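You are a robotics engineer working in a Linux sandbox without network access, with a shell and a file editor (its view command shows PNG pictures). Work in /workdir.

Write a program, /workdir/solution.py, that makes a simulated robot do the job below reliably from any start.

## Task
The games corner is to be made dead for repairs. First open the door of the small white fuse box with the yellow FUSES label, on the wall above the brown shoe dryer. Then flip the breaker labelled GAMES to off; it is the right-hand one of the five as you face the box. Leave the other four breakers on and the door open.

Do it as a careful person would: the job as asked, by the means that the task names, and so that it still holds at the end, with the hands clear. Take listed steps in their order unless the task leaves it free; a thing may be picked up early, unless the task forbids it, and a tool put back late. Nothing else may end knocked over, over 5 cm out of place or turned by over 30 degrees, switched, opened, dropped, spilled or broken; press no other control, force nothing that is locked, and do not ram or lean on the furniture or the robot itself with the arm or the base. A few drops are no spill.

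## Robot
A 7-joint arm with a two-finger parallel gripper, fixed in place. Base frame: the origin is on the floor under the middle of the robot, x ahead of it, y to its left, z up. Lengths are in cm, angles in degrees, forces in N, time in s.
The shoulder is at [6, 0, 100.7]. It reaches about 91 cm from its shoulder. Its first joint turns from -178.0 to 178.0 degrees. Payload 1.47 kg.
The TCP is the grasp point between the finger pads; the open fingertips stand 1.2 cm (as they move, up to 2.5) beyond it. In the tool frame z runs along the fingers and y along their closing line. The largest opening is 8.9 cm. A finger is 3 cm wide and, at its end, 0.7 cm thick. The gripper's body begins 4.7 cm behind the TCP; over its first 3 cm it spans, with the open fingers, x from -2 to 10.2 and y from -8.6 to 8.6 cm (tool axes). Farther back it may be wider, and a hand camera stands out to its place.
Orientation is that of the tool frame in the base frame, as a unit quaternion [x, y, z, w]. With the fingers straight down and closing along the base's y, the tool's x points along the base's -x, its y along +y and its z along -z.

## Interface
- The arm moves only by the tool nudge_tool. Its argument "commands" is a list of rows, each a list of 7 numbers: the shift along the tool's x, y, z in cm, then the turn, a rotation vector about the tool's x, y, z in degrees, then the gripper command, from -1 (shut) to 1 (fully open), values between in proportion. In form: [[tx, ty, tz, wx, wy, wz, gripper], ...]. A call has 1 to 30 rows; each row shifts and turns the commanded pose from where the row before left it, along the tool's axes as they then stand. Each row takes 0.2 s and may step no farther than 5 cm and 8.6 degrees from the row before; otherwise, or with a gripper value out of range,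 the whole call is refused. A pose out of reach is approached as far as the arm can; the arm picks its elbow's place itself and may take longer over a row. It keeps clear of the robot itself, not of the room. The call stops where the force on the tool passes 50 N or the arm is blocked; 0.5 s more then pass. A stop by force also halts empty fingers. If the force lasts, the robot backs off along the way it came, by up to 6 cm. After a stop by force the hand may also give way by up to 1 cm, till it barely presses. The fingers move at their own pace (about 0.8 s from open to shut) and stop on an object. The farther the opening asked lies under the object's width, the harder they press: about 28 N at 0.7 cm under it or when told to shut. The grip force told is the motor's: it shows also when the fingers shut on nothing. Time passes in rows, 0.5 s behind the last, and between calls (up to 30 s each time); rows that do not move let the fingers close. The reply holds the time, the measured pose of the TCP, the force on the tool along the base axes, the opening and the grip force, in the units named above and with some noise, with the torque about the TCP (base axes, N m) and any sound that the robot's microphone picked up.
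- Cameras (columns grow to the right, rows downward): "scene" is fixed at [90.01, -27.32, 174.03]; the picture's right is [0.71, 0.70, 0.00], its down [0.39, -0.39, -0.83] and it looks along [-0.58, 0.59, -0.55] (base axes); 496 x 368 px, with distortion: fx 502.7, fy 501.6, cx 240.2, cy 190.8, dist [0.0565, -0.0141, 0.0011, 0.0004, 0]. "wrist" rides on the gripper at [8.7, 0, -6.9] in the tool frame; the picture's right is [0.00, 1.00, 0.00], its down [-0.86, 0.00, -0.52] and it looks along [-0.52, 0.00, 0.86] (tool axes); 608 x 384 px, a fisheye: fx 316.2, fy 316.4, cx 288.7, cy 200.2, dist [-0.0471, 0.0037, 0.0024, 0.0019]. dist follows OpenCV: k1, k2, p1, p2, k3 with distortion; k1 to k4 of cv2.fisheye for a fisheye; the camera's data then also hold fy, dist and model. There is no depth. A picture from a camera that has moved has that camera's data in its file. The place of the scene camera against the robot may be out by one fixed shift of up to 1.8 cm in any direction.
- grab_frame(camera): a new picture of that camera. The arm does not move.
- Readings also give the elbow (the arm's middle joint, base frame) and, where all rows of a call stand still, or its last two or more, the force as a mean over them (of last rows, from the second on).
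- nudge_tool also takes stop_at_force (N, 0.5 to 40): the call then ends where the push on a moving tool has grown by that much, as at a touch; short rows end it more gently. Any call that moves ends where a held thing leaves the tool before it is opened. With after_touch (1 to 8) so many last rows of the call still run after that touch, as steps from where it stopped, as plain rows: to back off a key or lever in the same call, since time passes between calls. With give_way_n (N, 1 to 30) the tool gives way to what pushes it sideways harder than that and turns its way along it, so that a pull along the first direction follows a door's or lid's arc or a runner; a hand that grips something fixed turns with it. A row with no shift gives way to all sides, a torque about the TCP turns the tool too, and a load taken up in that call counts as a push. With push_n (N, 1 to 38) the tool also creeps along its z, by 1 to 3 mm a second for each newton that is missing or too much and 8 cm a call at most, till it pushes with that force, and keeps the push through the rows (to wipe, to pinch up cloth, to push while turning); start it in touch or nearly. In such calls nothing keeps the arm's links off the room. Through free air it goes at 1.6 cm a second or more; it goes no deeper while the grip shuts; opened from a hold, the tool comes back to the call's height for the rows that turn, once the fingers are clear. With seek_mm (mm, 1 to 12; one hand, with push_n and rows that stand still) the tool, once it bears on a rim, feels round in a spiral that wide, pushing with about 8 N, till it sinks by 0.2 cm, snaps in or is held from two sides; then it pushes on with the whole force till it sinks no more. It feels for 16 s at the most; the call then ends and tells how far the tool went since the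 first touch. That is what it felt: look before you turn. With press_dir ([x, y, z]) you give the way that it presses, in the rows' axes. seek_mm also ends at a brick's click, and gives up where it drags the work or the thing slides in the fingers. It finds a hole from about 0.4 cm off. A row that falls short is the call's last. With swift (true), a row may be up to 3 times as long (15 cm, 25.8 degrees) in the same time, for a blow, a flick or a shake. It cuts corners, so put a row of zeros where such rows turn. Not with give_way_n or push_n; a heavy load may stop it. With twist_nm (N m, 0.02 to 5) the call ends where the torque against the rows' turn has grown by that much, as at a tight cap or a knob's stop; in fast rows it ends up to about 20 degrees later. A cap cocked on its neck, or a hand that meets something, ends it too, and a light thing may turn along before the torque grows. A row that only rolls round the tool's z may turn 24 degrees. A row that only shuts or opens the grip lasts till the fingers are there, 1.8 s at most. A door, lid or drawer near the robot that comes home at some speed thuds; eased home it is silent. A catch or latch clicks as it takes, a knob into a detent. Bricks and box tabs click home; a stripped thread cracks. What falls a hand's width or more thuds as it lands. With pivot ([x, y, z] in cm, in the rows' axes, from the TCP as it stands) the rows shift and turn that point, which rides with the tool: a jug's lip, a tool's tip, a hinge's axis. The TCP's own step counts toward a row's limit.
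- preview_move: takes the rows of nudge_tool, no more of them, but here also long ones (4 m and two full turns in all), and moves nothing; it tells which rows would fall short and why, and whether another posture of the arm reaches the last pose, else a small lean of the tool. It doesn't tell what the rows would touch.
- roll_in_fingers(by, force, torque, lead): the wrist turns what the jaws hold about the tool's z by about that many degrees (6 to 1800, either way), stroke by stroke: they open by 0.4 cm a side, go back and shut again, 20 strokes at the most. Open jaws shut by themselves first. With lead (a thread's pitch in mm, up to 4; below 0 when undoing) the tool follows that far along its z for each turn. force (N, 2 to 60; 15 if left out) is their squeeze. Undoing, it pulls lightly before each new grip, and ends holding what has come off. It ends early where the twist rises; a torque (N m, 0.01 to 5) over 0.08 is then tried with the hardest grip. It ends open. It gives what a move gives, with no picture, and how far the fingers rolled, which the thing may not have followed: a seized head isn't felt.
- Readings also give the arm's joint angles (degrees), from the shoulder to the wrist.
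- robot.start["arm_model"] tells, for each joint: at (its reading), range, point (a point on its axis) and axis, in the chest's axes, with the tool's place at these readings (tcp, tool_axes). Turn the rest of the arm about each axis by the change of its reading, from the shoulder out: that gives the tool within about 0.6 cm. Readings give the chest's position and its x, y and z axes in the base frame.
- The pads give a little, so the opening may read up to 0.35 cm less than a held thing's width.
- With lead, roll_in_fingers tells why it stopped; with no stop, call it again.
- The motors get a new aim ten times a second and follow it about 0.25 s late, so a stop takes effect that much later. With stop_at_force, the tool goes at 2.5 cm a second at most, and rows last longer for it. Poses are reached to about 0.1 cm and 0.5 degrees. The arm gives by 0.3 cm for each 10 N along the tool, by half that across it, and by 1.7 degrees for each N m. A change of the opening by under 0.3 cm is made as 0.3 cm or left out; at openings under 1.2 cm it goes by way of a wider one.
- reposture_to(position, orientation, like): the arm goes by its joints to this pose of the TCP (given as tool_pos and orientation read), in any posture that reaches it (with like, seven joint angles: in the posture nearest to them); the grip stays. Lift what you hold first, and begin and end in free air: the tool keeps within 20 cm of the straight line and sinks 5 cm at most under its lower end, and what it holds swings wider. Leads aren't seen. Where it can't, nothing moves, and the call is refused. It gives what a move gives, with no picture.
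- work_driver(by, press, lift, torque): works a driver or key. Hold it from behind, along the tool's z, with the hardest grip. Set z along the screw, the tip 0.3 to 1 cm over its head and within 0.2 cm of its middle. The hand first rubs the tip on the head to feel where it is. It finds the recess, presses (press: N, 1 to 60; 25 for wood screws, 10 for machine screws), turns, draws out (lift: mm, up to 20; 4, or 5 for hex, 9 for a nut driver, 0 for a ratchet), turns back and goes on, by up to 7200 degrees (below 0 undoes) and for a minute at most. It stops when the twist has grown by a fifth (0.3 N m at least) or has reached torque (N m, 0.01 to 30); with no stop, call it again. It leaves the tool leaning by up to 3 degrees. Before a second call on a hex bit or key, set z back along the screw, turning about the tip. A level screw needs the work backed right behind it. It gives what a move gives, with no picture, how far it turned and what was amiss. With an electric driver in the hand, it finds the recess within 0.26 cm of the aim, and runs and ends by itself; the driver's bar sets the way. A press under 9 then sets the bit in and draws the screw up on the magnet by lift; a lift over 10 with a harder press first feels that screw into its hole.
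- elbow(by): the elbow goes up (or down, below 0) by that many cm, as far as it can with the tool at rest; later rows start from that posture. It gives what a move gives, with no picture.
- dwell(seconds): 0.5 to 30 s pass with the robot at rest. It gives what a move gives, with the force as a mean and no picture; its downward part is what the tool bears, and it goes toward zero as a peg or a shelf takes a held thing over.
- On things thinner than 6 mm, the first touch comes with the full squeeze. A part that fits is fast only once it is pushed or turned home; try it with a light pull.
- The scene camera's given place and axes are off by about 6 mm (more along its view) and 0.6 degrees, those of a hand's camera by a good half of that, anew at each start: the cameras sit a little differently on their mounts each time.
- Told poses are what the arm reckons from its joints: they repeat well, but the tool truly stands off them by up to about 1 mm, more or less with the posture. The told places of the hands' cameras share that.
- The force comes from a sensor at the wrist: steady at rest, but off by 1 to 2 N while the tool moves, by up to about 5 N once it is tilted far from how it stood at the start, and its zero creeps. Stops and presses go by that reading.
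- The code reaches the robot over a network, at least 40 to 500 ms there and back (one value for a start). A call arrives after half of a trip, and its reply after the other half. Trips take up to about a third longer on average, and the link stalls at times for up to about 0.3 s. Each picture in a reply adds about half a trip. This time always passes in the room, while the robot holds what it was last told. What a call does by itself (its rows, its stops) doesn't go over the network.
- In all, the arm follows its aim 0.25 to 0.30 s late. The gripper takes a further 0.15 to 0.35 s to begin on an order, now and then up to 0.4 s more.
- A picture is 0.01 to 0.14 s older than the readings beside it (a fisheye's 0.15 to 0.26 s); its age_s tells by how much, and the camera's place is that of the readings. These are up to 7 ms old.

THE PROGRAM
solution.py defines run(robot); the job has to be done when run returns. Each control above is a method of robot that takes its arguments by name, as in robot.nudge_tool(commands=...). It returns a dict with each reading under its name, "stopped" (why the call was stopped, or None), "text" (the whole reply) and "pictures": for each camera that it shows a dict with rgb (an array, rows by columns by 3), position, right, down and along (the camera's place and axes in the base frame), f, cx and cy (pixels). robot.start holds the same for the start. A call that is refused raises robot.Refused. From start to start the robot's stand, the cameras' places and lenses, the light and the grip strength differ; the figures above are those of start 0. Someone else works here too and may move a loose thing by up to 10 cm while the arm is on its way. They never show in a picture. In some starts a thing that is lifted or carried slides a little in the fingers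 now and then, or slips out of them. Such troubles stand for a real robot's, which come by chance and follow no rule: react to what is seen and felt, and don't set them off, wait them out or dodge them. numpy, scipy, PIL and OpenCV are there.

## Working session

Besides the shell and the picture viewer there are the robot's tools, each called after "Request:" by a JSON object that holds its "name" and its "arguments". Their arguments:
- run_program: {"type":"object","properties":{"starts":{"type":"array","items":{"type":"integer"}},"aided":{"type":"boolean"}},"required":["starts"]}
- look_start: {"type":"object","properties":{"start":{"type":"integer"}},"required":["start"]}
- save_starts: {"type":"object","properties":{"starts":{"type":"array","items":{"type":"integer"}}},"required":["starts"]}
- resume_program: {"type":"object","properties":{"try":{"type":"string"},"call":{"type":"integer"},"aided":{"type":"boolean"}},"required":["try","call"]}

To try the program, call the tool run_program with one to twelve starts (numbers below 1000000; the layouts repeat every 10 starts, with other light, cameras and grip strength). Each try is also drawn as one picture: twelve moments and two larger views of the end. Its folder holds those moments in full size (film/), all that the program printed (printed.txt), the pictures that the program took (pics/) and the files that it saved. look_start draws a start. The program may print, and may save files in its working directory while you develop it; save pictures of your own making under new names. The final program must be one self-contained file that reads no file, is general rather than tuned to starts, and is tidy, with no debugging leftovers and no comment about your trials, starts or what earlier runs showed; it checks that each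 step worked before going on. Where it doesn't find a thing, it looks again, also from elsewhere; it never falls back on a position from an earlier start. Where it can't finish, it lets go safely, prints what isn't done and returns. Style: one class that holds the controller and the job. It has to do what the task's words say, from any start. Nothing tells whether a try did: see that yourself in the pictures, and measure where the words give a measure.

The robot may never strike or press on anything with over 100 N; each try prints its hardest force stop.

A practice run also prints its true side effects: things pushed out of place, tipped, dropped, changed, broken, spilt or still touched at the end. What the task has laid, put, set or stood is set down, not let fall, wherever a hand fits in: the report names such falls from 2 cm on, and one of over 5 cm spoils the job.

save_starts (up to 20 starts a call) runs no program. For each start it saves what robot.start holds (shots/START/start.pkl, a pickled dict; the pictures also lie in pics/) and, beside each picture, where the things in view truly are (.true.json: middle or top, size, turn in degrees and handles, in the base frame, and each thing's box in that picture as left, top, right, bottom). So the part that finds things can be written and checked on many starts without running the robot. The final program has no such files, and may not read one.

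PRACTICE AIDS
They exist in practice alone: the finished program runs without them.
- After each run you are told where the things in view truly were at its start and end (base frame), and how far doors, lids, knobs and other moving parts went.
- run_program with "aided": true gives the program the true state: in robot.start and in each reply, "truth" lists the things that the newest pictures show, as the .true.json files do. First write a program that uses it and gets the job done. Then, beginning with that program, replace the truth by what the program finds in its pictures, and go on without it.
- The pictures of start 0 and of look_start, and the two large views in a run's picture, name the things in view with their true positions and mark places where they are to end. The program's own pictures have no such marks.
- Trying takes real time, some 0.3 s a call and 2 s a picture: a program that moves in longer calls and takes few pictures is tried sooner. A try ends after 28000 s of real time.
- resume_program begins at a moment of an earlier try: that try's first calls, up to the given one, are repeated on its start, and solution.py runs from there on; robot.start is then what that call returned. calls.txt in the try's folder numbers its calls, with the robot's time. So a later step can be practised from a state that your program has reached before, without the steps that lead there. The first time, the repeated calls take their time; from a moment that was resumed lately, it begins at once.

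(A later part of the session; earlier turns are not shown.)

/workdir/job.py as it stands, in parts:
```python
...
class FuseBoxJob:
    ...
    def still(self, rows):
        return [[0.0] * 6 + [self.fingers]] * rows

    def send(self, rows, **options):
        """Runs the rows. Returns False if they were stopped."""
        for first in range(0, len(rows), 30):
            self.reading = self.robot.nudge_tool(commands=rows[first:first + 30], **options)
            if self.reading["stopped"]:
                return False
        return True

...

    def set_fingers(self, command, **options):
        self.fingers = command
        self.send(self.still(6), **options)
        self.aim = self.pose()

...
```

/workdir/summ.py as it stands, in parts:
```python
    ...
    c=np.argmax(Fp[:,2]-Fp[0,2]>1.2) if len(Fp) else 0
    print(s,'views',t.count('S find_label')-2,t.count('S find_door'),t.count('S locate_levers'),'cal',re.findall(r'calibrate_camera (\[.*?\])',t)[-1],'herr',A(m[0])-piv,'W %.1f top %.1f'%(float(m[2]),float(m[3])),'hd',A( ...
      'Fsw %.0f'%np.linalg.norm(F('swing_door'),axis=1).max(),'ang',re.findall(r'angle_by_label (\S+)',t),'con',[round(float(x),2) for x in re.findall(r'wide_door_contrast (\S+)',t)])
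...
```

```bash
cd /workdir && tail -12 runs/015_start9/log.txt | cut -c1-80; python3 - <<'EOF'
s=open('job.py').read()
a='''    def set_fingers(self, command, **options):
        self.fingers = command
        self.send(self.still(6), **options)
'''
assert a in s
s=s.replace(a,'''    def set_fingers(self, command):
        self.fingers = command
        self.send(self.still(6))
''')
open('job.py','w').write(s)
EOF
sed -i "s/t.count('S find_door')/t.count('S measure_door')/" summ.py; cat job.py dbg.py > solution.py; python3 -c "import solution"
```

```text
S deaf 116.6 p [28.03 -0.83  2.68] F [0.1 0.9 2.3] gap 0.0 q [  54   -4  -30  11
S deaf 117.8 p [28.03 -0.82  2.67] F [0.8 1.  5.4] gap 0.0 q [  54   -4  -30  11
S deaf 119.0 p [28.03 -0.81  2.66] F [-1.4  0.   8.3] gap 0.0 q [  54   -4  -30 
S deaf 120.2 p [28.03 -0.79  2.63] F [-1.3 -0.1 11.3] gap 0.0 q [  54   -4  -30 
S deaf 121.4 p [28.03 -0.77  2.58] F [-1.   0.2 14.1] gap 0.0 q [  54   -4  -30 
S deaf 122.6 p [28.03 -0.75  2.56] F [-0.6  0.4 16.2] gap 0.0 q [  54   -4  -30 
S deaf 123.8 p [28.03 -0.72  2.53] F [-0.6  0.5 18.8] gap 0.0 q [  54   -4  -30 
S deaf 125.0 p [28.12 -0.54  0.88] F [-4.8 -2.7 10.4] gap 0.0 q [  54   -3  -30 
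S deaf 127.7 p [28.    5.15  1.15] F [-0.1  0.7 -0.2] gap 0.0 q [  52  -15  -29 
S deaf 129.7 p [25.94 13.04 -0.02] F [-0.1  0.8 -0.4] gap 8.88 q [  51  -32  -28
S deaf 131.8 p [17.95 12.98 -0.04] F [ 0.1  1.  -0. ] gap 8.88 q [  48  -37  -14
## locate_levers [[ 5.97 -3.73  0.1 ]  [11.44 -3.88  0.04]  [16.98 -3.89  0.01] 
```

Request:
{"name": "run_program", "arguments": {"starts": [1030,2041,3052,4063,5074,6085,7096,8107,9118,10129]}}

```text
start 1030: the program ran to its end; ended at 118 s after 63 calls; force stops 0; side effects: none; picture: runs/016_start1030/film.png
truly, at the start (base frame, cm): fuse box door middle [61.8, 31.0, 120.0], turned to 0.0 degrees (shut 0.0, open 120.0)
truly, at the end (base frame, cm): fuse box door middle [35.1, 34.4, 120.0], turned to 101.6 degrees (shut 0.0, open 120.0); games breaker middle [71.3, 25.3, 119.4], turned to -28.0 degrees (shut -28.0, open 28.0); care breaker middle [63.8, 33.4, 120.6], turned to 28.0 degrees (shut -28.0, open 28.0); air breaker middle [67.5, 29.3, 120.6], turned to 28.0 degrees (shut -28.0, open 28.0); bench breaker middle [60.0, 37.4, 120.6], turned to 28.0 degrees (shut -28.0, open 28.0); cardio breaker middle [56.3, 41.4, 120.6], turned to 28.0 degrees (shut -28.0, open 28.0); gel dispenser lever middle [84.2, 4.6, 146.4], turned to -0.0 degrees (shut 0.0, open 14.0)
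truly, parts that move: fuse box door turns from 0 (shut) to 120 (open) degrees: 0 at the start, 0 to 101.6 on the way, 101.6 at the end; gel dispenser lever turns from 0 (shut) to 14 (open) degrees: -0 at the start, -0 to -0 on the way, -0 at the end; fresh air fan dial turns from -75 (shut) to 75 (open) degrees: -75 at the start, -75 to -75 on the way, -75 at the end; games breaker turns from -28 (shut) to 28 (open) degrees: 28 at the start, -28 to 28 on the way, -28 at the end; cardio breaker turns from -28 (shut) to 28 (open) degrees: 28 at the start, 28 to 28 on the way, 28 at the end; bench breaker turns from -28 (shut) to 28 (open) degrees: 28 at the start, 28 to 28 on the way, 28 at the end; care breaker turns from -28 (shut) to 28 (open) degrees: 28 at the start, 28 to 28 on the way, 28 at the end; air breaker turns from -28 (shut) to 28 (open) degrees: 28 at the start, 28 to 28 on the way, 28 at the end
Done: the door is open and GAMES is off.

start 2041: the program ran to its end; ended at 120 s after 62 calls; force stops 0; side effects: none; picture: runs/016_start2041/film.png
truly, at the start (base frame, cm): fuse box door middle [60.4, 36.1, 120.0], turned to 0.0 degrees (shut 0.0, open 120.0)
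truly, at the end (base frame, cm): fuse box door middle [33.7, 40.0, 120.0], turned to 102.5 degrees (shut 0.0, open 120.0); games breaker middle [69.8, 30.2, 119.4], turned to -28.0 degrees (shut -28.0, open 28.0); care breaker middle [62.5, 38.4, 120.6], turned to 28.0 degrees (shut -28.0, open 28.0); air breaker middle [66.2, 34.3, 120.6], turned to 28.0 degrees (shut -28.0, open 28.0); bench breaker middle [58.8, 42.5, 120.6], turned to 28.0 degrees (shut -28.0, open 28.0); cardio breaker middle [55.1, 46.5, 120.6], turned to 28.0 degrees (shut -28.0, open 28.0); gel dispenser lever middle [82.5, 9.3, 146.4], turned to -0.0 degrees (shut 0.0, open 14.0)
truly, parts that move: fuse box door turns from 0 (shut) to 120 (open) degrees: 0 at the start, 0 to 102.5 on the way, 102.5 at the end; gel dispenser lever turns from 0 (shut) to 14 (open) degrees: -0 at the start, -0 to -0 on the way, -0 at the end; games breaker turns from -28 (shut) to 28 (open) degrees: 28 at the start, -28 to 28 on the way, -28 at the end; cardio breaker turns from -28 (shut) to 28 (open) degrees: 28 at the start, 28 to 28 on the way, 28 at the end; bench breaker turns from -28 (shut) to 28 (open) degrees: 28 at the start, 28 to 28 on the way, 28 at the end; care breaker turns from -28 (shut) to 28 (open) degrees: 28 at the start, 28 to 28 on the way, 28 at the end; fresh air fan dial turns from -75 (shut) to 75 (open) degrees: -75 at the start, -75 to -75 on the way, -75 at the end; air breaker turns from -28 (shut) to 28 (open) degrees: 28 at the start, 28 to 28 on the way, 28 at the end
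Done: the door is open and GAMES is off.

start 3052: the program ran to its end; ended at 120 s after 61 calls; force stops 0; side effects: none; picture: runs/016_start3052/film.png
truly, at the start (base frame, cm): fuse box door middle [59.3, 32.5, 120.0], turned to 0.0 degrees (shut 0.0, open 120.0)
truly, at the end (base frame, cm): fuse box door middle [32.3, 36.6, 120.0], turned to 103.6 degrees (shut 0.0, open 120.0); games breaker middle [68.7, 26.6, 119.4], turned to -28.0 degrees (shut -28.0, open 28.0); care breaker middle [61.3, 34.8, 120.6], turned to 28.0 degrees (shut -28.0, open 28.0); air breaker middle [65.0, 30.7, 120.6], turned to 28.0 degrees (shut -28.0, open 28.0); bench breaker middle [57.6, 38.8, 120.6], turned to 28.0 degrees (shut -28.0, open 28.0); cardio breaker middle [53.9, 42.9, 120.6], turned to 28.0 degrees (shut -28.0, open 28.0); gel dispenser lever middle [81.4, 5.7, 146.4], turned to -0.0 degrees (shut 0.0, open 14.0)
truly, parts that move: fuse box door turns from 0 (shut) to 120 (open) degrees: 0 at the start, 0 to 103.6 on the way, 103.6 at the end; gel dispenser lever turns from 0 (shut) to 14 (open) degrees: -0 at the start, -0 to -0 on the way, -0 at the end; fresh air fan dial turns from -75 (shut) to 75 (open) degrees: -75 at the start, -75 to -75 on the way, -75 at the end; games breaker turns from -28 (shut) to 28 (open) degrees: 28 at the start, -28 to 28 on the way, -28 at the end; cardio breaker turns from -28 (shut) to 28 (open) degrees: 28 at the start, 28 to 28 on the way, 28 at the end; bench breaker turns from -28 (shut) to 28 (open) degrees: 28 at the start, 28 to 28 on the way, 28 at the end; care breaker turns from -28 (shut) to 28 (open) degrees: 28 at the start, 28 to 28 on the way, 28 at the end; air breaker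 turns from -28 (shut) to 28 (open) degrees: 28 at the start, 28 to 28 on the way, 28 at the end
Done: the door is open and GAMES is off.

start 4063: the program ran to its end; ended at 117 s after 63 calls; force stops 0; side effects: none; picture: runs/016_start4063/film.png
truly, at the start (base frame, cm): fuse box door middle [61.4, 30.0, 120.0], turned to 0.0 degrees (shut 0.0, open 120.0)
truly, at the end (base frame, cm): fuse box door middle [34.6, 33.7, 120.0], turned to 102.2 degrees (shut 0.0, open 120.0); games breaker middle [70.8, 24.2, 119.4], turned to -28.0 degrees (shut -28.0, open 28.0); care breaker middle [63.4, 32.3, 120.6], turned to 28.0 degrees (shut -28.0, open 28.0); air breaker middle [67.1, 28.2, 120.6], turned to 28.0 degrees (shut -28.0, open 28.0); bench breaker middle [59.7, 36.3, 120.6], turned to 28.0 degrees (shut -28.0, open 28.0); cardio breaker middle [56.0, 40.4, 120.6], turned to 28.0 degrees (shut -28.0, open 28.0); gel dispenser lever middle [83.5, 3.3, 146.4], turned to -0.0 degrees (shut 0.0, open 14.0)
truly, parts that move: fuse box door turns from 0 (shut) to 120 (open) degrees: 0 at the start, 0 to 102.2 on the way, 102.2 at the end; gel dispenser lever turns from 0 (shut) to 14 (open) degrees: -0 at the start, -0 to -0 on the way, -0 at the end; fresh air fan dial turns from -75 (shut) to 75 (open) degrees: -75 at the start, -75 to -75 on the way, -75 at the end; games breaker turns from -28 (shut) to 28 (open) degrees: 28 at the start, -28 to 28 on the way, -28 at the end; cardio breaker turns from -28 (shut) to 28 (open) degrees: 28 at the start, 28 to 28 on the way, 28 at the end; bench breaker turns from -28 (shut) to 28 (open) degrees: 28 at the start, 28 to 28 on the way, 28 at the end; care breaker turns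 from -28 (shut) to 28 (open) degrees: 28 at the start, 28 to 28 on the way, 28 at the end; air breaker turns from -28 (shut) to 28 (open) degrees: 28 at the start, 28 to 28 on the way, 28 at the end
Done: the door is open and GAMES is off.

start 5074: the program ran to its end; ended at 135 s after 63 calls; force stops 0; side effects: none; picture: runs/016_start5074/film.png
truly, at the start (base frame, cm): fuse box door middle [56.9, 41.1, 120.0], turned to 0.0 degrees (shut 0.0, open 120.0)
truly, at the end (base frame, cm): fuse box door middle [30.0, 41.7, 120.0], turned to 101.8 degrees (shut 0.0, open 120.0); games breaker middle [67.0, 36.4, 119.4], turned to -28.0 degrees (shut -28.0, open 28.0); care breaker middle [58.7, 43.6, 120.6], turned to 28.0 degrees (shut -28.0, open 28.0); air breaker middle [62.8, 40.0, 120.6], turned to 28.0 degrees (shut -28.0, open 28.0); bench breaker middle [54.5, 47.2, 120.6], turned to 28.0 degrees (shut -28.0, open 28.0); cardio breaker middle [50.4, 50.8, 120.6], turned to 28.0 degrees (shut -28.0, open 28.0); gel dispenser lever middle [82.0, 17.1, 146.4], turned to -0.0 degrees (shut 0.0, open 14.0)
truly, parts that move: fuse box door turns from 0 (shut) to 120 (open) degrees: 0 at the start, 0 to 101.8 on the way, 101.8 at the end; gel dispenser lever turns from 0 (shut) to 14 (open) degrees: -0 at the start, -0 to -0 on the way, -0 at the end; games breaker turns from -28 (shut) to 28 (open) degrees: 28 at the start, -28 to 28 on the way, -28 at the end; cardio breaker turns from -28 (shut) to 28 (open) degrees: 28 at the start, 28 to 28 on the way, 28 at the end; bench breaker turns from -28 (shut) to 28 (open) degrees: 28 at the start, 28 to 28 on the way, 28 at the end; care breaker turns from -28 (shut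) to 28 (open) degrees: 28 at the start, 28 to 28 on the way, 28 at the end; fresh air fan dial turns from -75 (shut) to 75 (open) degrees: -75 at the start, -75 to -75 on the way, -75 at the end; air breaker turns from -28 (shut) to 28 (open) degrees: 28 at the start, 28 to 28 on the way, 28 at the end
Done: the door is open and GAMES is off.

start 6085: the program ran to its end; ended at 113 s after 62 calls; force stops 0; side effects: none; picture: runs/016_start6085/film.png
truly, at the start (base frame, cm): fuse box door middle [54.0, 30.8, 120.0], turned to 0.0 degrees (shut 0.0, open 120.0)
truly, at the end (base frame, cm): fuse box door middle [27.2, 36.3, 120.0], turned to 103.9 degrees (shut 0.0, open 120.0); games breaker middle [63.1, 24.6, 119.4], turned to -28.0 degrees (shut -28.0, open 28.0); care breaker middle [56.1, 33.0, 120.6], turned to 28.0 degrees (shut -28.0, open 28.0); air breaker middle [59.6, 28.8, 120.6], turned to 28.0 degrees (shut -28.0, open 28.0); bench breaker middle [52.6, 37.3, 120.6], turned to 28.0 degrees (shut -28.0, open 28.0); cardio breaker middle [49.1, 41.5, 120.6], turned to 28.0 degrees (shut -28.0, open 28.0); gel dispenser lever middle [74.8, 3.1, 146.4], turned to -0.0 degrees (shut 0.0, open 14.0)
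truly, parts that move: fuse box door turns from 0 (shut) to 120 (open) degrees: 0 at the start, 0 to 103.9 on the way, 103.9 at the end; gel dispenser lever turns from 0 (shut) to 14 (open) degrees: -0 at the start, -0 to -0 on the way, -0 at the end; games breaker turns from -28 (shut) to 28 (open) degrees: 28 at the start, -28 to 28 on the way, -28 at the end; cardio breaker turns from -28 (shut) to 28 (open) degrees: 28 at the start, 28 to 28 on the way, 28 at the end; bench breaker turns from -28 (shut) to 28 (open) degrees: 28 at the start, 28 to 28 on the way, 28 at the end; care breaker turns from -28 (shut) to 28 (open) degrees: 28 at the start, 28 to 28 on the way, 28 at the end; fresh air fan dial turns from -75 (shut) to 75 (open) degrees: -75 at the start, -75 to -75 on the way, -75 at the end; air breaker turns from -28 (shut) to 28 (open) degrees: 28 at the start, 28 to 28 on the way, 28 at the end
Done: the door is open and GAMES is off.

start 7096: the program ran to its end; ended at 125 s after 63 calls; force stops 0; side effects: none; picture: runs/016_start7096/film.png
truly, at the start (base frame, cm): fuse box door middle [60.8, 24.3, 120.0], turned to 0.0 degrees (shut 0.0, open 120.0)
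truly, at the end (base frame, cm): fuse box door middle [34.2, 29.2, 120.0], turned to 102.1 degrees (shut 0.0, open 120.0); games breaker middle [69.9, 18.0, 119.4], turned to -28.0 degrees (shut -28.0, open 28.0); care breaker middle [62.9, 26.5, 120.6], turned to 28.0 degrees (shut -28.0, open 28.0); air breaker middle [66.4, 22.3, 120.6], turned to 28.0 degrees (shut -28.0, open 28.0); bench breaker middle [59.3, 30.7, 120.6], turned to 28.0 degrees (shut -28.0, open 28.0); cardio breaker middle [55.8, 34.9, 120.6], turned to 28.0 degrees (shut -28.0, open 28.0); gel dispenser lever middle [81.7, -3.4, 146.4], turned to -0.0 degrees (shut 0.0, open 14.0)
truly, parts that move: fuse box door turns from 0 (shut) to 120 (open) degrees: 0 at the start, 0 to 102.1 on the way, 102.1 at the end; gel dispenser lever turns from 0 (shut) to 14 (open) degrees: -0 at the start, -0 to -0 on the way, -0 at the end; games breaker turns from -28 (shut) to 28 (open) degrees: 28 at the start, -28 to 28 on the way, -28 at the end; cardio breaker turns from -28 (shut) to 28 (open) degrees: 28 at the start, 28 to 28 on the way, 28 at the end; bench breaker turns from -28 (shut) to 28 (open) degrees: 28 at the start, 28 to 28 on the way, 28 at the end; care breaker turns from -28 (shut) to 28 (open) degrees: 28 at the start, 28 to 28 on the way, 28 at the end; fresh air fan dial turns from -75 (shut) to 75 (open) degrees: -75 at the start, -75 to -75 on the way, -75 at the end; air breaker turns from -28 (shut) to 28 (open) degrees: 28 at the start, 28 to 28 on the way, 28 at the end
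Done: the door is open and GAMES is off.

start 8107: the program ran to its end; ended at 133 s after 62 calls; force stops 0; side effects: none; picture: runs/016_start8107/film.png
truly, at the start (base frame, cm): fuse box door middle [61.3, 35.8, 120.0], turned to 0.0 degrees (shut 0.0, open 120.0)
truly, at the end (base frame, cm): fuse box door middle [34.6, 39.0, 120.0], turned to 101.6 degrees (shut 0.0, open 120.0); games breaker middle [70.9, 30.2, 119.4], turned to -28.0 degrees (shut -28.0, open 28.0); care breaker middle [63.3, 38.2, 120.6], turned to 28.0 degrees (shut -28.0, open 28.0); air breaker middle [67.1, 34.2, 120.6], turned to 28.0 degrees (shut -28.0, open 28.0); bench breaker middle [59.5, 42.2, 120.6], turned to 28.0 degrees (shut -28.0, open 28.0); cardio breaker middle [55.8, 46.2, 120.6], turned to 28.0 degrees (shut -28.0, open 28.0); gel dispenser lever middle [84.0, 9.6, 146.4], turned to -0.0 degrees (shut 0.0, open 14.0)
truly, parts that move: fuse box door turns from 0 (shut) to 120 (open) degrees: 0 at the start, 0 to 101.6 on the way, 101.6 at the end; gel dispenser lever turns from 0 (shut) to 14 (open) degrees: -0 at the start, -0 to -0 on the way, -0 at the end; fresh air fan dial turns from -75 (shut) to 75 (open) degrees: -75 at the start, -75 to -75 on the way, -75 at the end; games breaker turns from -28 (shut) to 28 (open) degrees: 28 at the start, -28 to 28 on the way, -28 at the end; cardio breaker turns from -28 (shut) to 28 (open) degrees: 28 at the start, 28 to 28 on the way, 28 at the end; bench breaker turns from -28 (shut) to 28 (open) degrees: 28 at the start, 28 to 28 on the way, 28 at the end; care breaker turns from -28 (shut) to 28 (open) degrees: 28 at the start, 28 to 28 on the way, 28 at the end; air breaker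 turns from -28 (shut) to 28 (open) degrees: 28 at the start, 28 to 28 on the way, 28 at the end
Done: the door is open and GAMES is off.

start 9118: the program ran to its end; ended at 129 s after 62 calls; force stops 0; side effects: none; picture: runs/016_start9118/film.png
truly, at the start (base frame, cm): fuse box door middle [60.5, 31.2, 120.0], turned to 0.0 degrees (shut 0.0, open 120.0)
truly, at the end (base frame, cm): fuse box door middle [33.7, 35.8, 120.0], turned to 103.1 degrees (shut 0.0, open 120.0); games breaker middle [69.7, 25.2, 119.4], turned to -28.0 degrees (shut -28.0, open 28.0); care breaker middle [62.5, 33.4, 120.6], turned to 28.0 degrees (shut -28.0, open 28.0); air breaker middle [66.1, 29.3, 120.6], turned to 28.0 degrees (shut -28.0, open 28.0); bench breaker middle [58.9, 37.6, 120.6], turned to 28.0 degrees (shut -28.0, open 28.0); cardio breaker middle [55.3, 41.7, 120.6], turned to 28.0 degrees (shut -28.0, open 28.0); gel dispenser lever middle [82.0, 4.0, 146.4], turned to -0.0 degrees (shut 0.0, open 14.0)
truly, parts that move: fuse box door turns from 0 (shut) to 120 (open) degrees: 0 at the start, 0 to 103.1 on the way, 103.1 at the end; gel dispenser lever turns from 0 (shut) to 14 (open) degrees: -0 at the start, -0 to -0 on the way, -0 at the end; games breaker turns from -28 (shut) to 28 (open) degrees: 28 at the start, -28 to 28 on the way, -28 at the end; cardio breaker turns from -28 (shut) to 28 (open) degrees: 28 at the start, 28 to 28 on the way, 28 at the end; bench breaker turns from -28 (shut) to 28 (open) degrees: 28 at the start, 28 to 28 on the way, 28 at the end; care breaker turns from -28 (shut) to 28 (open) degrees: 28 at the start, 28 to 28 on the way, 28 at the end; fresh air fan dial turns from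 -75 (shut) to 75 (open) degrees: -75 at the start, -75 to -75 on the way, -75 at the end; air breaker turns from -28 (shut) to 28 (open) degrees: 28 at the start, 28 to 28 on the way, 28 at the end
Done: the door is open and GAMES is off.

start 10129: the program ran to its end; ended at 119 s after 62 calls; force stops 0; side effects: none; picture: runs/016_start10129/film.png
truly, at the start (base frame, cm): fuse box door middle [53.3, 36.6, 120.0], turned to 0.0 degrees (shut 0.0, open 120.0)
truly, at the end (base frame, cm): fuse box door middle [26.2, 36.5, 120.0], turned to 102.6 degrees (shut 0.0, open 120.0); games breaker middle [63.4, 32.2, 119.4], turned to -28.0 degrees (shut -28.0, open 28.0); care breaker middle [54.9, 39.2, 120.6], turned to 28.0 degrees (shut -28.0, open 28.0); air breaker middle [59.2, 35.7, 120.6], turned to 28.0 degrees (shut -28.0, open 28.0); bench breaker middle [50.7, 42.7, 120.6], turned to 28.0 degrees (shut -28.0, open 28.0); cardio breaker middle [46.4, 46.1, 120.6], turned to 28.0 degrees (shut -28.0, open 28.0); gel dispenser lever middle [79.1, 13.5, 146.4], turned to -0.0 degrees (shut 0.0, open 14.0)
truly, parts that move: fuse box door turns from 0 (shut) to 120 (open) degrees: 0 at the start, 0 to 102.6 on the way, 102.6 at the end; gel dispenser lever turns from 0 (shut) to 14 (open) degrees: -0 at the start, -0 to -0 on the way, -0 at the end; fresh air fan dial turns from -75 (shut) to 75 (open) degrees: -75 at the start, -75 to -75 on the way, -75 at the end; games breaker turns from -28 (shut) to 28 (open) degrees: 28 at the start, -28 to 28 on the way, -28 at the end; cardio breaker turns from -28 (shut) to 28 (open) degrees: 28 at the start, 28 to 28 on the way, 28 at the end; bench breaker turns from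 -28 (shut) to 28 (open) degrees: 28 at the start, 28 to 28 on the way, 28 at the end; care breaker turns from -28 (shut) to 28 (open) degrees: 28 at the start, 28 to 28 on the way, 28 at the end; air breaker turns from -28 (shut) to 28 (open) degrees: 28 at the start, 28 to 28 on the way, 28 at the end
Done: the door is open and GAMES is off.
```

```bash
cd /workdir && cp job.py solution.py && wc -l solution.py && grep -n -i -E "truth|open\(|debug|dbg|imwrite|\.save|start 0|trial" solution.py; python3 -m py_compile solution.py && cat solution.py | head -330
```

```text
639 solution.py
"""Open the fuse box and switch off its right-hand breaker, GAMES.

Lengths are in cm, angles in degrees, forces in N. Places on the box are given as
(u, v, w): to the right along the shut door, out of it into the room, and up.
"""
from itertools import combinations, product
from types import SimpleNamespace

import cv2
import numpy as np
from scipy import ndimage
from scipy.optimize import least_squares
from scipy.spatial.transform import Rotation

UP = np.array([0.0, 0.0, 1.0])

# The gripper
OPEN, AJAR, SHUT = 1.0, -0.15, -1.0
TIP_REACH = 2.45        # shut fingertips beyond the TCP
FINGER_HALF = 1.5       # half a finger's width
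OPEN_TIPS = np.array([[FINGER_HALF, -4.8, 1.2], [FINGER_HALF, 4.8, 1.2]])  # their upper edges, tool frame

# The door
PULL_GOAL = 50.0        # how far it is pulled by its handle
PUSH_GOAL = 102.0       # and then pushed from its inner side
DOOR_SLACK = 10.0       # by how much it may stay short of either
DOOR_CONTRAST = 0.22    # its rim stands out from its face by at least this much
GRASP_PITCH = 25.0      # fingers point down by this much at the handle
GRASP_SKEW = 15.0       # and come from the side of the door's free edge

# The breakers
BREAKERS = 5
LEVER_RISE = 1.4        # from the middle of a raised lever up to its top
LEVER_ROOT = 0.6        # and in to the breaker's face
LEVER_TRAVEL = 1.5      # how far a finger sinks while a lever goes over
LEVER_DROP = 0.35       # a lever that is off lies at least this much lower


class FuseBoxJob:
    """The arm's controller, the wrist camera's vision and the steps of the job."""

    def __init__(self, robot):
        self.robot = robot
        self.reading = robot.start
        self.aim = self.pose()
        self.fingers = OPEN
        self.shoulder = np.add(robot.start["chest position"], robot.start["arm_model"]["point"][0])
        self.camera_shift = np.zeros(3)
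        self.door = None
        self.door_angle = 0.0
        self.to_do = ["open the fuse box door", "switch off the GAMES breaker and no other"]

    # ------------------------------------------------------------------ geometry

    @staticmethod
    def heading(yaw):
        return np.array([np.cos(np.radians(yaw)), np.sin(np.radians(yaw)), 0.0])

    @classmethod
    def tool_axes(cls, yaw, pitch):
        """Fingers toward yaw and down by pitch, closing level, the camera on top."""
        z = cls.heading(yaw) * np.cos(np.radians(pitch)) - UP * np.sin(np.radians(pitch))
        y = cls.heading(yaw - 90)
        return np.column_stack([np.cross(y, z), y, z])

    @classmethod
    def place(cls, origin, yaw, u, v, w):
        """Base-frame points for (u, v, w) on an upright face that one faces along yaw."""
        u, v, w = (np.asarray(a, float)[..., None] for a in (u, v, w))
        return origin + u * cls.heading(yaw - 90) - v * cls.heading(yaw) + w * UP

    @classmethod
    def local(cls, origin, yaw, points):
        """The inverse of place."""
        return (points - origin) @ np.column_stack([cls.heading(yaw - 90), -cls.heading(yaw), UP])

    def box_pose(self, u, v, w, turn=0.0, pitch=0.0):
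        """A tool pose by the box, from the hinge's middle; turn is toward the right."""
        door = self.door
        return self.place(door.hinge, door.yaw, u, v, w), self.tool_axes(door.yaw - turn, pitch)

    def door_pose(self, angle, u, v, w):
        """A tool pose for the handle, riding on the door as it stands open by angle."""
        yaw = self.door.yaw - angle
        return (self.place(self.door.hinge, yaw, u, v, w),
                self.tool_axes(yaw + GRASP_SKEW, GRASP_PITCH))

    def edge_pose(self, angle, v, rise, turn=-25.0, pitch=50.0):
        """A tool pose at the top edge of the door, which stands open by angle."""
        door = self.door
        return (self.place(door.hinge, door.yaw - angle, door.width - 7, v, door.top + rise),
                self.tool_axes(door.yaw - turn, pitch))

    # ---------------------------------------------------------------- controller

    def pose(self):
        return (np.array(self.reading["tool_pos"], float),
                Rotation.from_quat(self.reading["orientation"]).as_matrix())

    def box_place(self):
        """The TCP's (u, v, w) from the hinge's middle."""
        return self.local(self.door.hinge, self.door.yaw, self.pose()[0])

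    def force(self):
        return np.array(self.reading.get("mean force", self.reading["ft_force"]), float)

    def still(self, rows):
        return [[0.0] * 6 + [self.fingers]] * rows

    def send(self, rows, **options):
        """Runs the rows. Returns False if they were stopped."""
        for first in range(0, len(rows), 30):
            self.reading = self.robot.nudge_tool(commands=rows[first:first + 30], **options)
            if self.reading["stopped"]:
                return False
        return True

    def follow(self, poses, step, loaded=False, **options):
        """Goes through the poses in rows of at most step. Returns False if it was stopped.

        Under load the arm stands off its aim, so the rows then count from the aim.
        """
        position, axes = self.aim if loaded else self.pose()
        rows = []
        for goal, goal_axes in poses:
            turn = Rotation.from_matrix(axes.T @ goal_axes).as_rotvec(degrees=True)
            count = int(max(np.linalg.norm(goal - position) / step, np.linalg.norm(turn) / 5)) + 1
            for _ in range(count):
                shift = axes.T @ (goal - position) / count
                rows.append([float(a) for a in (*shift, *(turn / count), self.fingers)])
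                axes = axes @ Rotation.from_rotvec(turn / count, degrees=True).as_matrix()
            position = goal
        done = self.send(rows + self.still(2), **options)
        self.aim = (position, axes) if done else self.pose()
        return done

    def travel(self, *poses, step=2.0):
        """A move through free air, which has to arrive."""
        for pose in poses:
            for _ in range(3):
                self.follow([pose], step)
                if np.linalg.norm(self.force()) > 15:
                    raise RuntimeError("the hand met something on its way")
                position, axes = self.pose()
                off = np.degrees(Rotation.from_matrix(axes.T @ pose[1]).magnitude())
                if np.linalg.norm(position - pose[0]) < 0.6 and off < 3:
                    break
                self.raise_elbow()
            else:
                raise RuntimeError("the arm cannot get to where it has to go")

    def set_fingers(self, command):
        self.fingers = command
        self.send(self.still(6))
        self.aim = self.pose()

    def back_off(self):
        position, axes = self.pose()
        self.follow([(position - 4.5 * axes[:, 2], axes)], 1.0)

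    def raise_elbow(self):
        try:
            self.reading = self.robot.elbow(by=30)
        except self.robot.Refused:
            pass

    # -------------------------------------------------------------------- camera

    def look(self):
        view = self.make_view(self.robot.grab_frame(camera="wrist")["pictures"]["wrist"])
        view.position += view.axes @ self.camera_shift
        return view

    @staticmethod
    def make_view(picture):
        axes = np.column_stack([picture["right"], picture["down"], picture["along"]])
        matrix = np.array([[picture["f"], 0, picture["cx"]],
                           [0, picture["fy"], picture["cy"]], [0, 0, 1]], float)
        return SimpleNamespace(rgb=np.asarray(picture["rgb"], np.float32),
                               position=np.array(picture["position"], float),
                               axes=Rotation.from_matrix(axes).as_matrix(),
                               matrix=matrix, dist=np.array(picture["dist"], float))

    @staticmethod
    def project(view, points):
        """Pixels of base-frame points in the fisheye picture."""
        x, y, z = np.moveaxis((points - view.position) @ view.axes, -1, 0)
        radius = np.hypot(x, y) + 1e-9
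        angle = np.arctan2(radius, z)
        scale = angle * np.polyval([*view.dist[::-1], 1.0], angle ** 2) / radius
        return np.stack([x * scale, y * scale], -1) * view.matrix.diagonal()[:2] + view.matrix[:2, 2]

    @staticmethod
    def rays(view, pixels):
        flat = cv2.fisheye.undistortPoints(np.asarray(pixels, float).reshape(-1, 1, 2),
                                           view.matrix, view.dist).reshape(-1, 2)
        rays = np.column_stack([flat, np.ones(len(flat))]) @ view.axes.T
        return rays / np.linalg.norm(rays, axis=1, keepdims=True)

    @classmethod
    def sample(cls, view, points, image=None):
        """The picture (or a map made from it) at a 2-D array of base-frame points."""
        pixels = cls.project(view, points).astype(np.float32)
        return cv2.remap(view.rgb if image is None else image, pixels, None, cv2.INTER_LINEAR,
                         borderMode=cv2.BORDER_REPLICATE)

    @staticmethod
    def meet(origins, rays):
        """The point nearest to the rays, and by how much the worst ray misses it."""
        across = [np.eye(3) - np.outer(ray, ray) for ray in rays]
        point = np.linalg.lstsq(sum(across), sum(a @ o for a, o in zip(across, origins)), rcond=None)[0]
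        return point, max(np.linalg.norm(a @ (point - o)) for a, o in zip(across, origins))

    @staticmethod
    def darkness(view, width):
        """How much darker than its surroundings each pixel is (0 to 1), for things under width px."""
        grey = cv2.GaussianBlur(view.rgb.mean(2), (0, 0), 0.7)
        smooth = cv2.medianBlur(grey, 5)
        around = cv2.morphologyEx(smooth, cv2.MORPH_CLOSE, np.ones((width, width), np.uint8))
        return np.clip(1 - grey / np.maximum(around, 10), 0, 1)

    def calibrate_camera(self, views):
        """Corrects the camera's place on the hand by the black fingertips, open in all these views."""
        start = self.robot.start
        told = self.make_view(start["pictures"]["wrist"])
        tips = start["tool_pos"] + Rotation.from_quat(start["orientation"]).apply(OPEN_TIPS)
        brightest, pixels = np.max([view.rgb.mean(2) for view in views], axis=0), []
        for column, row in self.project(told, tips).astype(int):
            window = brightest[row - 50:row + 80, column - 55:column + 55]
            dark = window < (np.percentile(window, 5) + np.median(window[:25])) / 2
            rows = np.flatnonzero(dark[:-3].sum(1) >= 8)
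            edge = np.flatnonzero(dark[rows[0] + 3]) if len(rows) else []
            if len(edge) == 0 or np.ptp(edge) > 45:
                return
            pixels.append((column - 55 + (edge[0] + edge[-1]) / 2, row - 50 + rows[0] - 0.5))
        position, miss = self.meet(tips, self.rays(told, pixels))
        shift = (position - told.position) @ told.axes
        if miss < 0.25 and np.linalg.norm(shift) < 1.8:
            for view in views:
                view.position += view.axes @ (shift - self.camera_shift)
            self.camera_shift = shift

    # ----------------------------------------------------------- seeing the door

    def yellow_labels(self, view):
        """Corner rays (top left, then clockwise) of each yellow oblong with dark print on it."""
        red, green, blue = np.moveaxis(cv2.GaussianBlur(view.rgb, (0, 0), 0.8), -1, 0)
        yellow = (np.minimum(red, green) - blue) / (np.maximum(red, green) + 15)
        mask = cv2.morphologyEx((yellow > 0.36).astype(np.uint8), cv2.MORPH_CLOSE, np.ones((3, 3), np.uint8))
        size = np.array(mask.shape[::-1])
        found = []
        for contour in cv2.findContours(mask, cv2.RETR_EXTERNAL, cv2.CHAIN_APPROX_NONE)[0]:
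            hull, outline = cv2.convexHull(contour), contour[:, 0]
            area = cv2.contourArea(hull)
            if area < 300 or cv2.contourArea(contour) < 0.6 * area:
                continue
            if outline.min() < 2 or (outline.max(0) > size - 3).any():
                continue
            inside = cv2.fillConvexPoly(np.zeros_like(mask), hull, 1) > 0
            printed = np.mean(red[inside] < 0.6 * np.percentile(red[inside], 90))
            if not 0.1 < printed < 0.6:
                continue
            corners = self.corner_rays(self.rays(view, outline))
            if corners is not None:
                found.append(corners)
        return found

    @staticmethod
    def corner_rays(outline):
        """Fits four straight edges to the rays of a lying oblong's outline. None if they don't fit."""
        ahead = outline.mean(0) / np.linalg.norm(outline.mean(0))
        right = np.cross(ahead, UP) / np.linalg.norm(np.cross(ahead, UP))
        axes = np.column_stack([right, np.cross(ahead, right), ahead])
        points = outline @ axes
        points = points[:, :2] / points[:, 2:]
        dx, dy = cv2.fitLine(points.astype(np.float32), cv2.DIST_L2, 0, 0.01, 0.01)[:2, 0]
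        diagonals = np.array([[-2, -3], [2, -3], [2, 3], [-2, 3]]) @ np.array([[dx, dy], [-dy, dx]])
        rough = points[(points @ diagonals.T).argmax(0)]
        lines = []
        for a, b in zip(rough, np.roll(rough, -1, 0)):
            length = np.linalg.norm(b - a) + 1e-9
            along, aside = ((points - a) @ np.array([b - a, (b - a)[::-1] * [1, -1]]).T / length).T
            near = (abs(along / length - 0.5) < 0.4) & (abs(aside) < 0.012)
            if near.sum() < 4:
                return None
            dx, dy, x, y = cv2.fitLine((1000 * points[near]).astype(np.float32),
                                       cv2.DIST_HUBER, 0, 0.01, 0.01).ravel()
            lines.append(np.cross([x / 1000, y / 1000, 1], [dx, dy, 0]))
        corners = np.cross(np.roll(lines, 1, 0), lines)
        corners = (corners / corners[:, 2:]) @ axes.T
        return corners / np.linalg.norm(corners, axis=1, keepdims=True)

    def label_corners(self, centre, yaw, width, height):
        return self.place(centre, yaw, np.array([-1, 1, 1, -1]) * width / 2, 0,
                          np.array([1, 1, -1, -1]) * height / 2)

    def fit_label(self, sightings):
        """The upright oblong that fits (camera place, corner rays) pairs, if it is label-like."""
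        origins = [origin for origin, _ in sightings]
        corners = np.array([self.meet(origins, [rays[i] for _, rays in sightings])[0] for i in range(4)])
        right = (corners[1] + corners[2] - corners[0] - corners[3]) / 2
        guess = [*corners.mean(0), np.degrees(np.arctan2(right[1], right[0])) + 90,
                 np.linalg.norm(right), np.linalg.norm(corners[0] - corners[3])]

        def misses(x):
            model = self.label_corners(x[:3], *x[3:])
            return np.concatenate([((model - o) / np.linalg.norm(model - o, axis=1, keepdims=True) - rays).ravel()
                                   for o, rays in sightings])

        fit = least_squares(misses, guess)
        centre, (yaw, width, height) = fit.x[:3], fit.x[3:]
        error = np.degrees(abs(fit.fun).max())
        if (error < 1.2 and 6 < width < 25 and 2.5 * height < width < 6 * height
                and np.linalg.norm(centre - self.shoulder) < 100):
            return SimpleNamespace(centre=centre, yaw=yaw, width=width, height=height, error=error)
        return None

    def locate_label(self, views):
        """The label as the greatest number of these views (two at least) agree on it."""
        seen = [[(view.position, rays) for rays in self.yellow_labels(view)] for view in views]
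        seen = [sightings for sightings in seen if sightings]
        for count in range(len(seen), 1, -1):
            fits = [self.fit_label(sightings) for group in combinations(seen, count)
                    for sightings in product(*group)]
            fits = [fit for fit in fits if fit]
            if fits:
                return min(fits, key=lambda fit: fit.error)
        return None

    def locate_handle(self, views, label):
```

```bash
cd /workdir && sed -n '331,900p' solution.py
```

```text
        """(u, v, w) of the middle of the handle's upright bar, from the label's centre."""
        maps = [self.darkness(view, 31) for view in views]

        def dark(u, v, w):
            points = self.place(label.centre, label.yaw, u, v, w)
            flat = points.reshape(len(points), -1, 3)
            return np.array([self.sample(view, flat, image).reshape(points.shape[:-1])
                             for view, image in zip(views, maps)])

        us, vs, ws = np.arange(label.width / 2 + 1.5, 24, 0.1), np.arange(1.5, 7, 0.1), np.arange(-18, 8, 0.25)
        bar = ndimage.uniform_filter1d(dark(*np.meshgrid(us, vs, ws, indexing="ij")), 7, axis=1)
        flanks = np.maximum(np.roll(bar, 12, axis=1), np.roll(bar, -12, axis=1))
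        ridge = ndimage.uniform_filter1d(bar - flanks, 25, axis=3)
        score = ridge.min(0) + ridge.mean(0)
        i, j, k = np.unravel_index(score.argmax(), score.shape)
        if ridge[:, i, j, k].min() < 0.1:
            return None
        along = (bar - flanks)[:, i, j].mean(0)
        runs = ndimage.label(ndimage.binary_closing(along > 0.35 * ridge[:, i, j, k].mean(), np.ones(5)))[0]
        span = ws[runs == runs[k]]
        if not runs[k] or not 5 < np.ptp(span) < 16:
            return None
        return np.array([us[i], vs[j], span.mean()])

    def edge_distance(self, views, points):
        """Index along the first axis of points[distance, side, run] where both sides lie on an edge."""
        strengths = []
        for view in views:
            colour = np.log(self.sample(view, points.reshape(len(points), -1, 3)) + 8)
            colour = np.median(colour.reshape(*points.shape[:3], 3), axis=2)
            slope = ndimage.gaussian_filter1d(colour, 1.5, axis=0, order=1)
            strengths.append(abs(slope.mean(2)) + 3 * abs(slope[..., 0] - slope[..., 2]))
        return np.sqrt(strengths).mean(0).prod(1).argmax()

    def locate_door(self, views):
        """The shut door: its hinge, its size and, from the hinge, its label and handle."""
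        label = self.locate_label(views)
        handle = self.locate_handle(views, label) if label else None
        if handle is None:
            return None
        sides, run = np.array([-1, 1])[:, None], np.linspace(-1, 1, 41)
        reach = np.arange(handle[0] + 2.5, handle[0] + 9, 0.1)
        half_width = reach[self.edge_distance(views, self.place(
            label.centre, label.yaw, reach[:, None, None] * sides, 0, handle[2] + 7 * run))]
        reach = np.arange(abs(handle[2]) + label.height, 22, 0.1)
        half_height = reach[self.edge_distance(views, self.place(
            label.centre, label.yaw, (handle[0] - 3) * run, 0, handle[2] + reach[:, None, None] * sides))]
        hinge = self.place(label.centre, label.yaw, -half_width, 0, handle[2])
        return SimpleNamespace(hinge=hinge, yaw=label.yaw, width=2 * half_width, top=half_height,
                               handle=np.array([half_width + handle[0], handle[1], 0.0]),
                               label=label, label_at=self.local(hinge, label.yaw, label.centre))

    def angle_by_label(self, view):
        """How far the door stands open, by its label. None if the label is not in view."""
        door, angles = self.door, np.arange(-5, 130, 0.25)
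        corners = np.array([self.label_corners(self.place(door.hinge, door.yaw - a, *door.label_at), door.yaw - a,
                                               door.label.width, door.label.height) for a in angles])
        expected = corners - view.position
        expected /= np.linalg.norm(expected, axis=2, keepdims=True)
        for rays in self.yellow_labels(view):
            error = np.degrees(np.linalg.norm(expected - rays, axis=2).max(1))
            if error.min() < 5:
                return float(angles[error.argmin()])
        return None

    def wide_door_contrast(self, view):
        """How clearly a view from above shows the door wide open: a plain face with edges round it."""
        door, angles = self.door, np.arange(PUSH_GOAL - DOOR_SLACK, 125, 0.5)
        edges = np.sqrt(sum(ndimage.gaussian_gradient_magnitude(np.log(colour + 8), 2.5)
                            for colour in np.moveaxis(view.rgb, -1, 0)))

        def strength(u, w):
            points = [self.place(door.hinge, door.yaw - a, u * door.width, -0.4, w * door.top) for a in angles]
            return self.sample(view, np.reshape(points, (len(angles), -1, 3)), edges).mean(1)

        out, down = np.linspace(0.3, 1, 30), np.linspace(-1, 1, 30)
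        rim = (strength(out, 1) + strength(out, -1) + strength(1, down)) / 3
        face = strength(*np.meshgrid(0.9 * out, 0.6 * down))
        return (rim - face).max()

    # ------------------------------------------------------- seeing the breakers

    def lever_rays(self, view):
        """Rays to the row of black levers in the box, from left to right. None without such a row."""
        door, cell = self.door, 0.1
        u, w = np.meshgrid(np.arange(0, door.width, cell), np.arange(-door.top + 2, door.top - 2, cell))
        points = self.place(door.hinge, door.yaw, u, -3.0, w)
        dark = self.sample(view, points, self.darkness(view, 45))
        solid = cv2.morphologyEx((dark > 0.5).astype(np.uint8), cv2.MORPH_OPEN, np.ones((6, 6), np.uint8))
        _, _, stats, middles = cv2.connectedComponentsWithStats(solid)
        blobs = sorted(tuple(middle) for (_, _, wide, high, area), middle in zip(stats[1:] * cell, middles[1:] * cell)
                       if 1.2 < wide < 5 and high < 4 and area * cell > 1.0)
        rows = []
        for row in combinations(blobs[:14], BREAKERS):
            gaps, heights = np.diff([blob[0] for blob in row]), [blob[1] for blob in row]
            if gaps.min() > 2 and np.ptp(gaps) < 0.2 * gaps.mean() and np.ptp(heights) < 2:
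                rows.append(np.array(row))
        if len(rows) != 1:
            return None
        rays = self.place(door.hinge, door.yaw, u[0, 0] + rows[0][:, 0], -3.0, w[0, 0] + rows[0][:, 1]) - view.position
        return rays / np.linalg.norm(rays, axis=1, keepdims=True)

    def locate_levers(self):
        """(u, v, w) of the middles of all levers, from two views into the box that agree."""
        middle, sightings = self.door.width / 2, []
        self.fingers = OPEN
        for u, v, w in ((9, 13, 0), (1, 13, 0), (5, 16, 2), (11, 16, -2), (3, 11, -2)):
            self.travel(self.box_pose(middle + u, v, w))
            view = self.look()
            rays = self.lever_rays(view)
            if rays is None:
                continue
            for origin, earlier in sightings:
                points, misses = zip(*(self.meet([origin, view.position], pair) for pair in zip(earlier, rays)))
                levers = self.local(self.door.hinge, self.door.yaw, np.array(points))
                if max(misses) < 0.3 and np.ptp(levers[:, 1]) < 1.5 and -12 < levers[:, 1].mean() < 0:
                    return levers
            sightings.append((view.position, rays))
        raise RuntimeError("the five breakers were not found in the box")

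    @staticmethod
    def levers_off(levers):
        """Which levers hang lower than most do."""
        return levers[:, 2] < np.median(levers[:, 2]) - LEVER_DROP

    # ------------------------------------------------------------------- the job

    def lookout(self, yaw, reach, rise, pitch):
        return self.shoulder + reach * self.heading(yaw) + rise * UP, self.tool_axes(yaw, pitch)

    def find_label(self):
        """Looks round from close to the shoulder until two views show the yellow label."""
        roll = -self.reading["joint angles"][6]
        self.send([[0, 0, 0, 0, 0, roll / 12, self.fingers]] * 12)
        out = self.pose()[0] - self.shoulder
        yaw = np.degrees(np.arctan2(out[1], out[0]))
        self.travel(self.lookout(yaw / 2, 32, 34, 60))
        views = []
        for rise, pitch, yaws in ((31, 20, (0, 22, 44, 66)), (24, 5, (55, 33, 11, -11, -33))):
            for yaw in yaws:
                self.travel(self.lookout(yaw, 39, rise, pitch))
                views.append(self.look())
                label = self.locate_label(views[-3:])
                if label:
                    return label
        raise RuntimeError("the yellow FUSES label was not found")

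    def measure_door(self, label):
        """Measures the shut door from three places in front of its label, and from more if need be."""
        self.fingers, views = OPEN, []
        for u, v, w, pitch in ((0, 21, 4, 12), (7, 15, 1, 10), (14, 19, 2, 5),
                               (3, 18, -2, 0), (10, 22, 5, 12), (15, 16, -1, 5)):
            self.travel((self.place(label.centre, label.yaw, u, v, w), self.tool_axes(label.yaw, pitch)))
            views.append(self.look())
            if len(views) >= 3:
                self.calibrate_camera(views)
                self.door = self.locate_door(views[-3:])
                if self.door:
                    return
        raise RuntimeError("the door's handle was not found")

    def holds_handle(self):
        return 0.4 < self.reading["finger_gap"] < 2.2

    def grasp_handle(self, angle):
        """Takes the handle of the door, which stands open by angle."""
        u, v, w = self.door.handle
        position, axes = self.door_pose(angle, u, v + 0.4, w)
        self.fingers = AJAR
        self.travel((position - 5 * axes[:, 2], axes))
        if not self.follow([(position, axes)], 0.5, stop_at_force=5):
            if np.linalg.norm(self.pose()[0] - position) > 1.2:
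                return False
            self.follow([(self.pose()[0] - 0.4 * axes[:, 2], axes)], 0.5)
        self.set_fingers(SHUT)
        return self.holds_handle()

    def swing_door(self, angle):
        """Leads the held handle round the hinge, easing off what pushes it out of its arc."""
        door = self.door
        hold = self.local(door.hinge, door.yaw - angle, self.aim[0])
        while angle < PULL_GOAL:
            stretch = min(4.0 if angle < 8 else 7.0, PULL_GOAL - angle)
            arc = [self.door_pose(a, *hold) for a in np.linspace(angle, angle + stretch, 6)[1:]]
            if not self.follow(arc, 1.2, loaded=True) or not self.holds_handle():
                return
            angle += stretch
            outward, _, upward = self.local(0.0, door.yaw - angle, self.force())
            hold += np.clip(np.array([outward, 0.0, upward]) / 30, -0.4, 0.4)

    def check_door_angle(self):
        """Reads the door's angle off its label, from farther off if it is not seen at once."""
        for _ in range(3):
            angle = self.angle_by_label(self.look())
            if angle is not None:
                return angle
            position, axes = self.pose()
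            self.follow([(position - 2 * axes[:, 2] + 2 * UP, axes)], 1.0)
        raise RuntimeError("the door's label was lost from view")

    def pull_door(self):
        """Opens the door half way by its handle; a door that stays shut is measured anew."""
        for _ in range(4):
            if self.grasp_handle(self.door_angle):
                self.swing_door(self.door_angle)
            self.set_fingers(AJAR)
            self.back_off()
            self.door_angle = self.check_door_angle()
            if self.door_angle > PULL_GOAL - DOOR_SLACK:
                return
            if self.door_angle < 2:
                self.measure_door(self.door.label)
                self.door_angle = 0.0
        raise RuntimeError("the door did not come open")

    def sweep_door(self, angle):
        """Lowers the shut fingers behind the door's top edge, pushes it round and lifts them out."""
        self.travel(self.edge_pose(angle, -5, 5))
        if self.follow([self.edge_pose(angle, -5, -0.9)], 0.5, stop_at_force=6):
            self.follow([self.edge_pose(a, -3, -0.9) for a in np.linspace(angle, PUSH_GOAL, 29)[1:]], 1.2)
        self.back_off()
        position, axes = self.pose()
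        self.travel((position + 3 * UP, axes))

    def push_door(self):
        """Reaches over the door and opens it wide from within, which keeps the arm clear of it."""
        self.set_fingers(SHUT)
        self.travel(self.edge_pose(self.door_angle, 7, 5.5, 5, 35),
                    self.edge_pose(self.door_angle, -5, 5.5, -10, 45), step=1.5)
        for _ in range(3):
            self.sweep_door(self.door_angle)
            for v in (-8, -12):
                self.travel(self.edge_pose(PUSH_GOAL, v, 5.5))
                if self.wide_door_contrast(self.look()) > DOOR_CONTRAST:
                    return
        raise RuntimeError("the door did not open wide")

    def touch_breaker(self, lever):
        """Feels for the breaker's face just above its lever. Returns whether the shut fingers are on it."""
        u, v, w = lever
        expected = v - LEVER_ROOT + TIP_REACH
        w += LEVER_RISE + FINGER_HALF + 0.8
        self.fingers = SHUT
        for _ in range(3):
            self.travel(self.box_pose(u, expected + 4.5, w), step=1.5)
            touched = not self.follow([self.box_pose(u, expected - 1.3, w)], 0.25, stop_at_force=3)
            if touched and self.box_place()[1] < expected + 1.2:
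                return True
            w += 0.6 if touched else -0.4
        self.back_off()
        return False

    def press_lever(self, lever):
        """From the breaker's face, pushes the lever down until it clicks or is at its stop."""
        u, (_, v, w) = lever[0], self.box_place()
        v += 1.0
        self.follow([self.box_pose(u, v, w)], 0.5)
        free, contact = self.force()[2], None
        for sink in np.arange(0.3, 6.0, 0.3):
            done = self.follow([self.box_pose(u, v, w - sink)], 0.5, loaded=True)
            push, height = self.force()[2] - free, self.box_place()[2]
            if contact is None and push > 1.2:
                contact = height
            at_stop = contact is not None and contact - height > LEVER_TRAVEL and push > 8
            if not done or at_stop or push > 42 or "click" in str(self.reading.get("heard")):
                break
        # Leave outward: on the way up a finger could lift the lever again.
        self.follow([self.box_pose(u, out, height + 0.3) for out in (v, v + 6)], 1.0, loaded=True)

    def switch_off(self):
        """Presses the right-hand lever until the pictures show it, and it alone, down."""
        self.travel(self.box_pose(self.door.width / 2 + 5, 17, 7, -5, 15))
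        levers = self.locate_levers()
        for _ in range(3):
            if self.levers_off(levers)[-1]:
                break
            if self.touch_breaker(levers[-1]):
                self.press_lever(levers[-1])
            levers = self.locate_levers()
        off = self.levers_off(levers)
        if not off[-1]:
            raise RuntimeError("the GAMES lever did not go down")
        if off[:-1].any():
            raise RuntimeError("another breaker is off as well")

    def withdraw(self):
        """Lets go of whatever is held and backs the hand off."""
        try:
            if self.holds_handle():
                self.set_fingers(AJAR)
            self.back_off()
        except self.robot.Refused:
            print("The hand could not be drawn back.")

    def run(self):
        try:
            self.measure_door(self.find_label())
            self.pull_door()
            self.push_door()
            self.to_do.pop(0)
            self.switch_off()
            print("Done: the door is open and GAMES is off.")
        except Exception as trouble:
            self.withdraw()
            print(f"Stopped: {trouble}. Not done: {'; '.join(self.to_do)}.")


def run(robot):
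    FuseBoxJob(robot).run()
```

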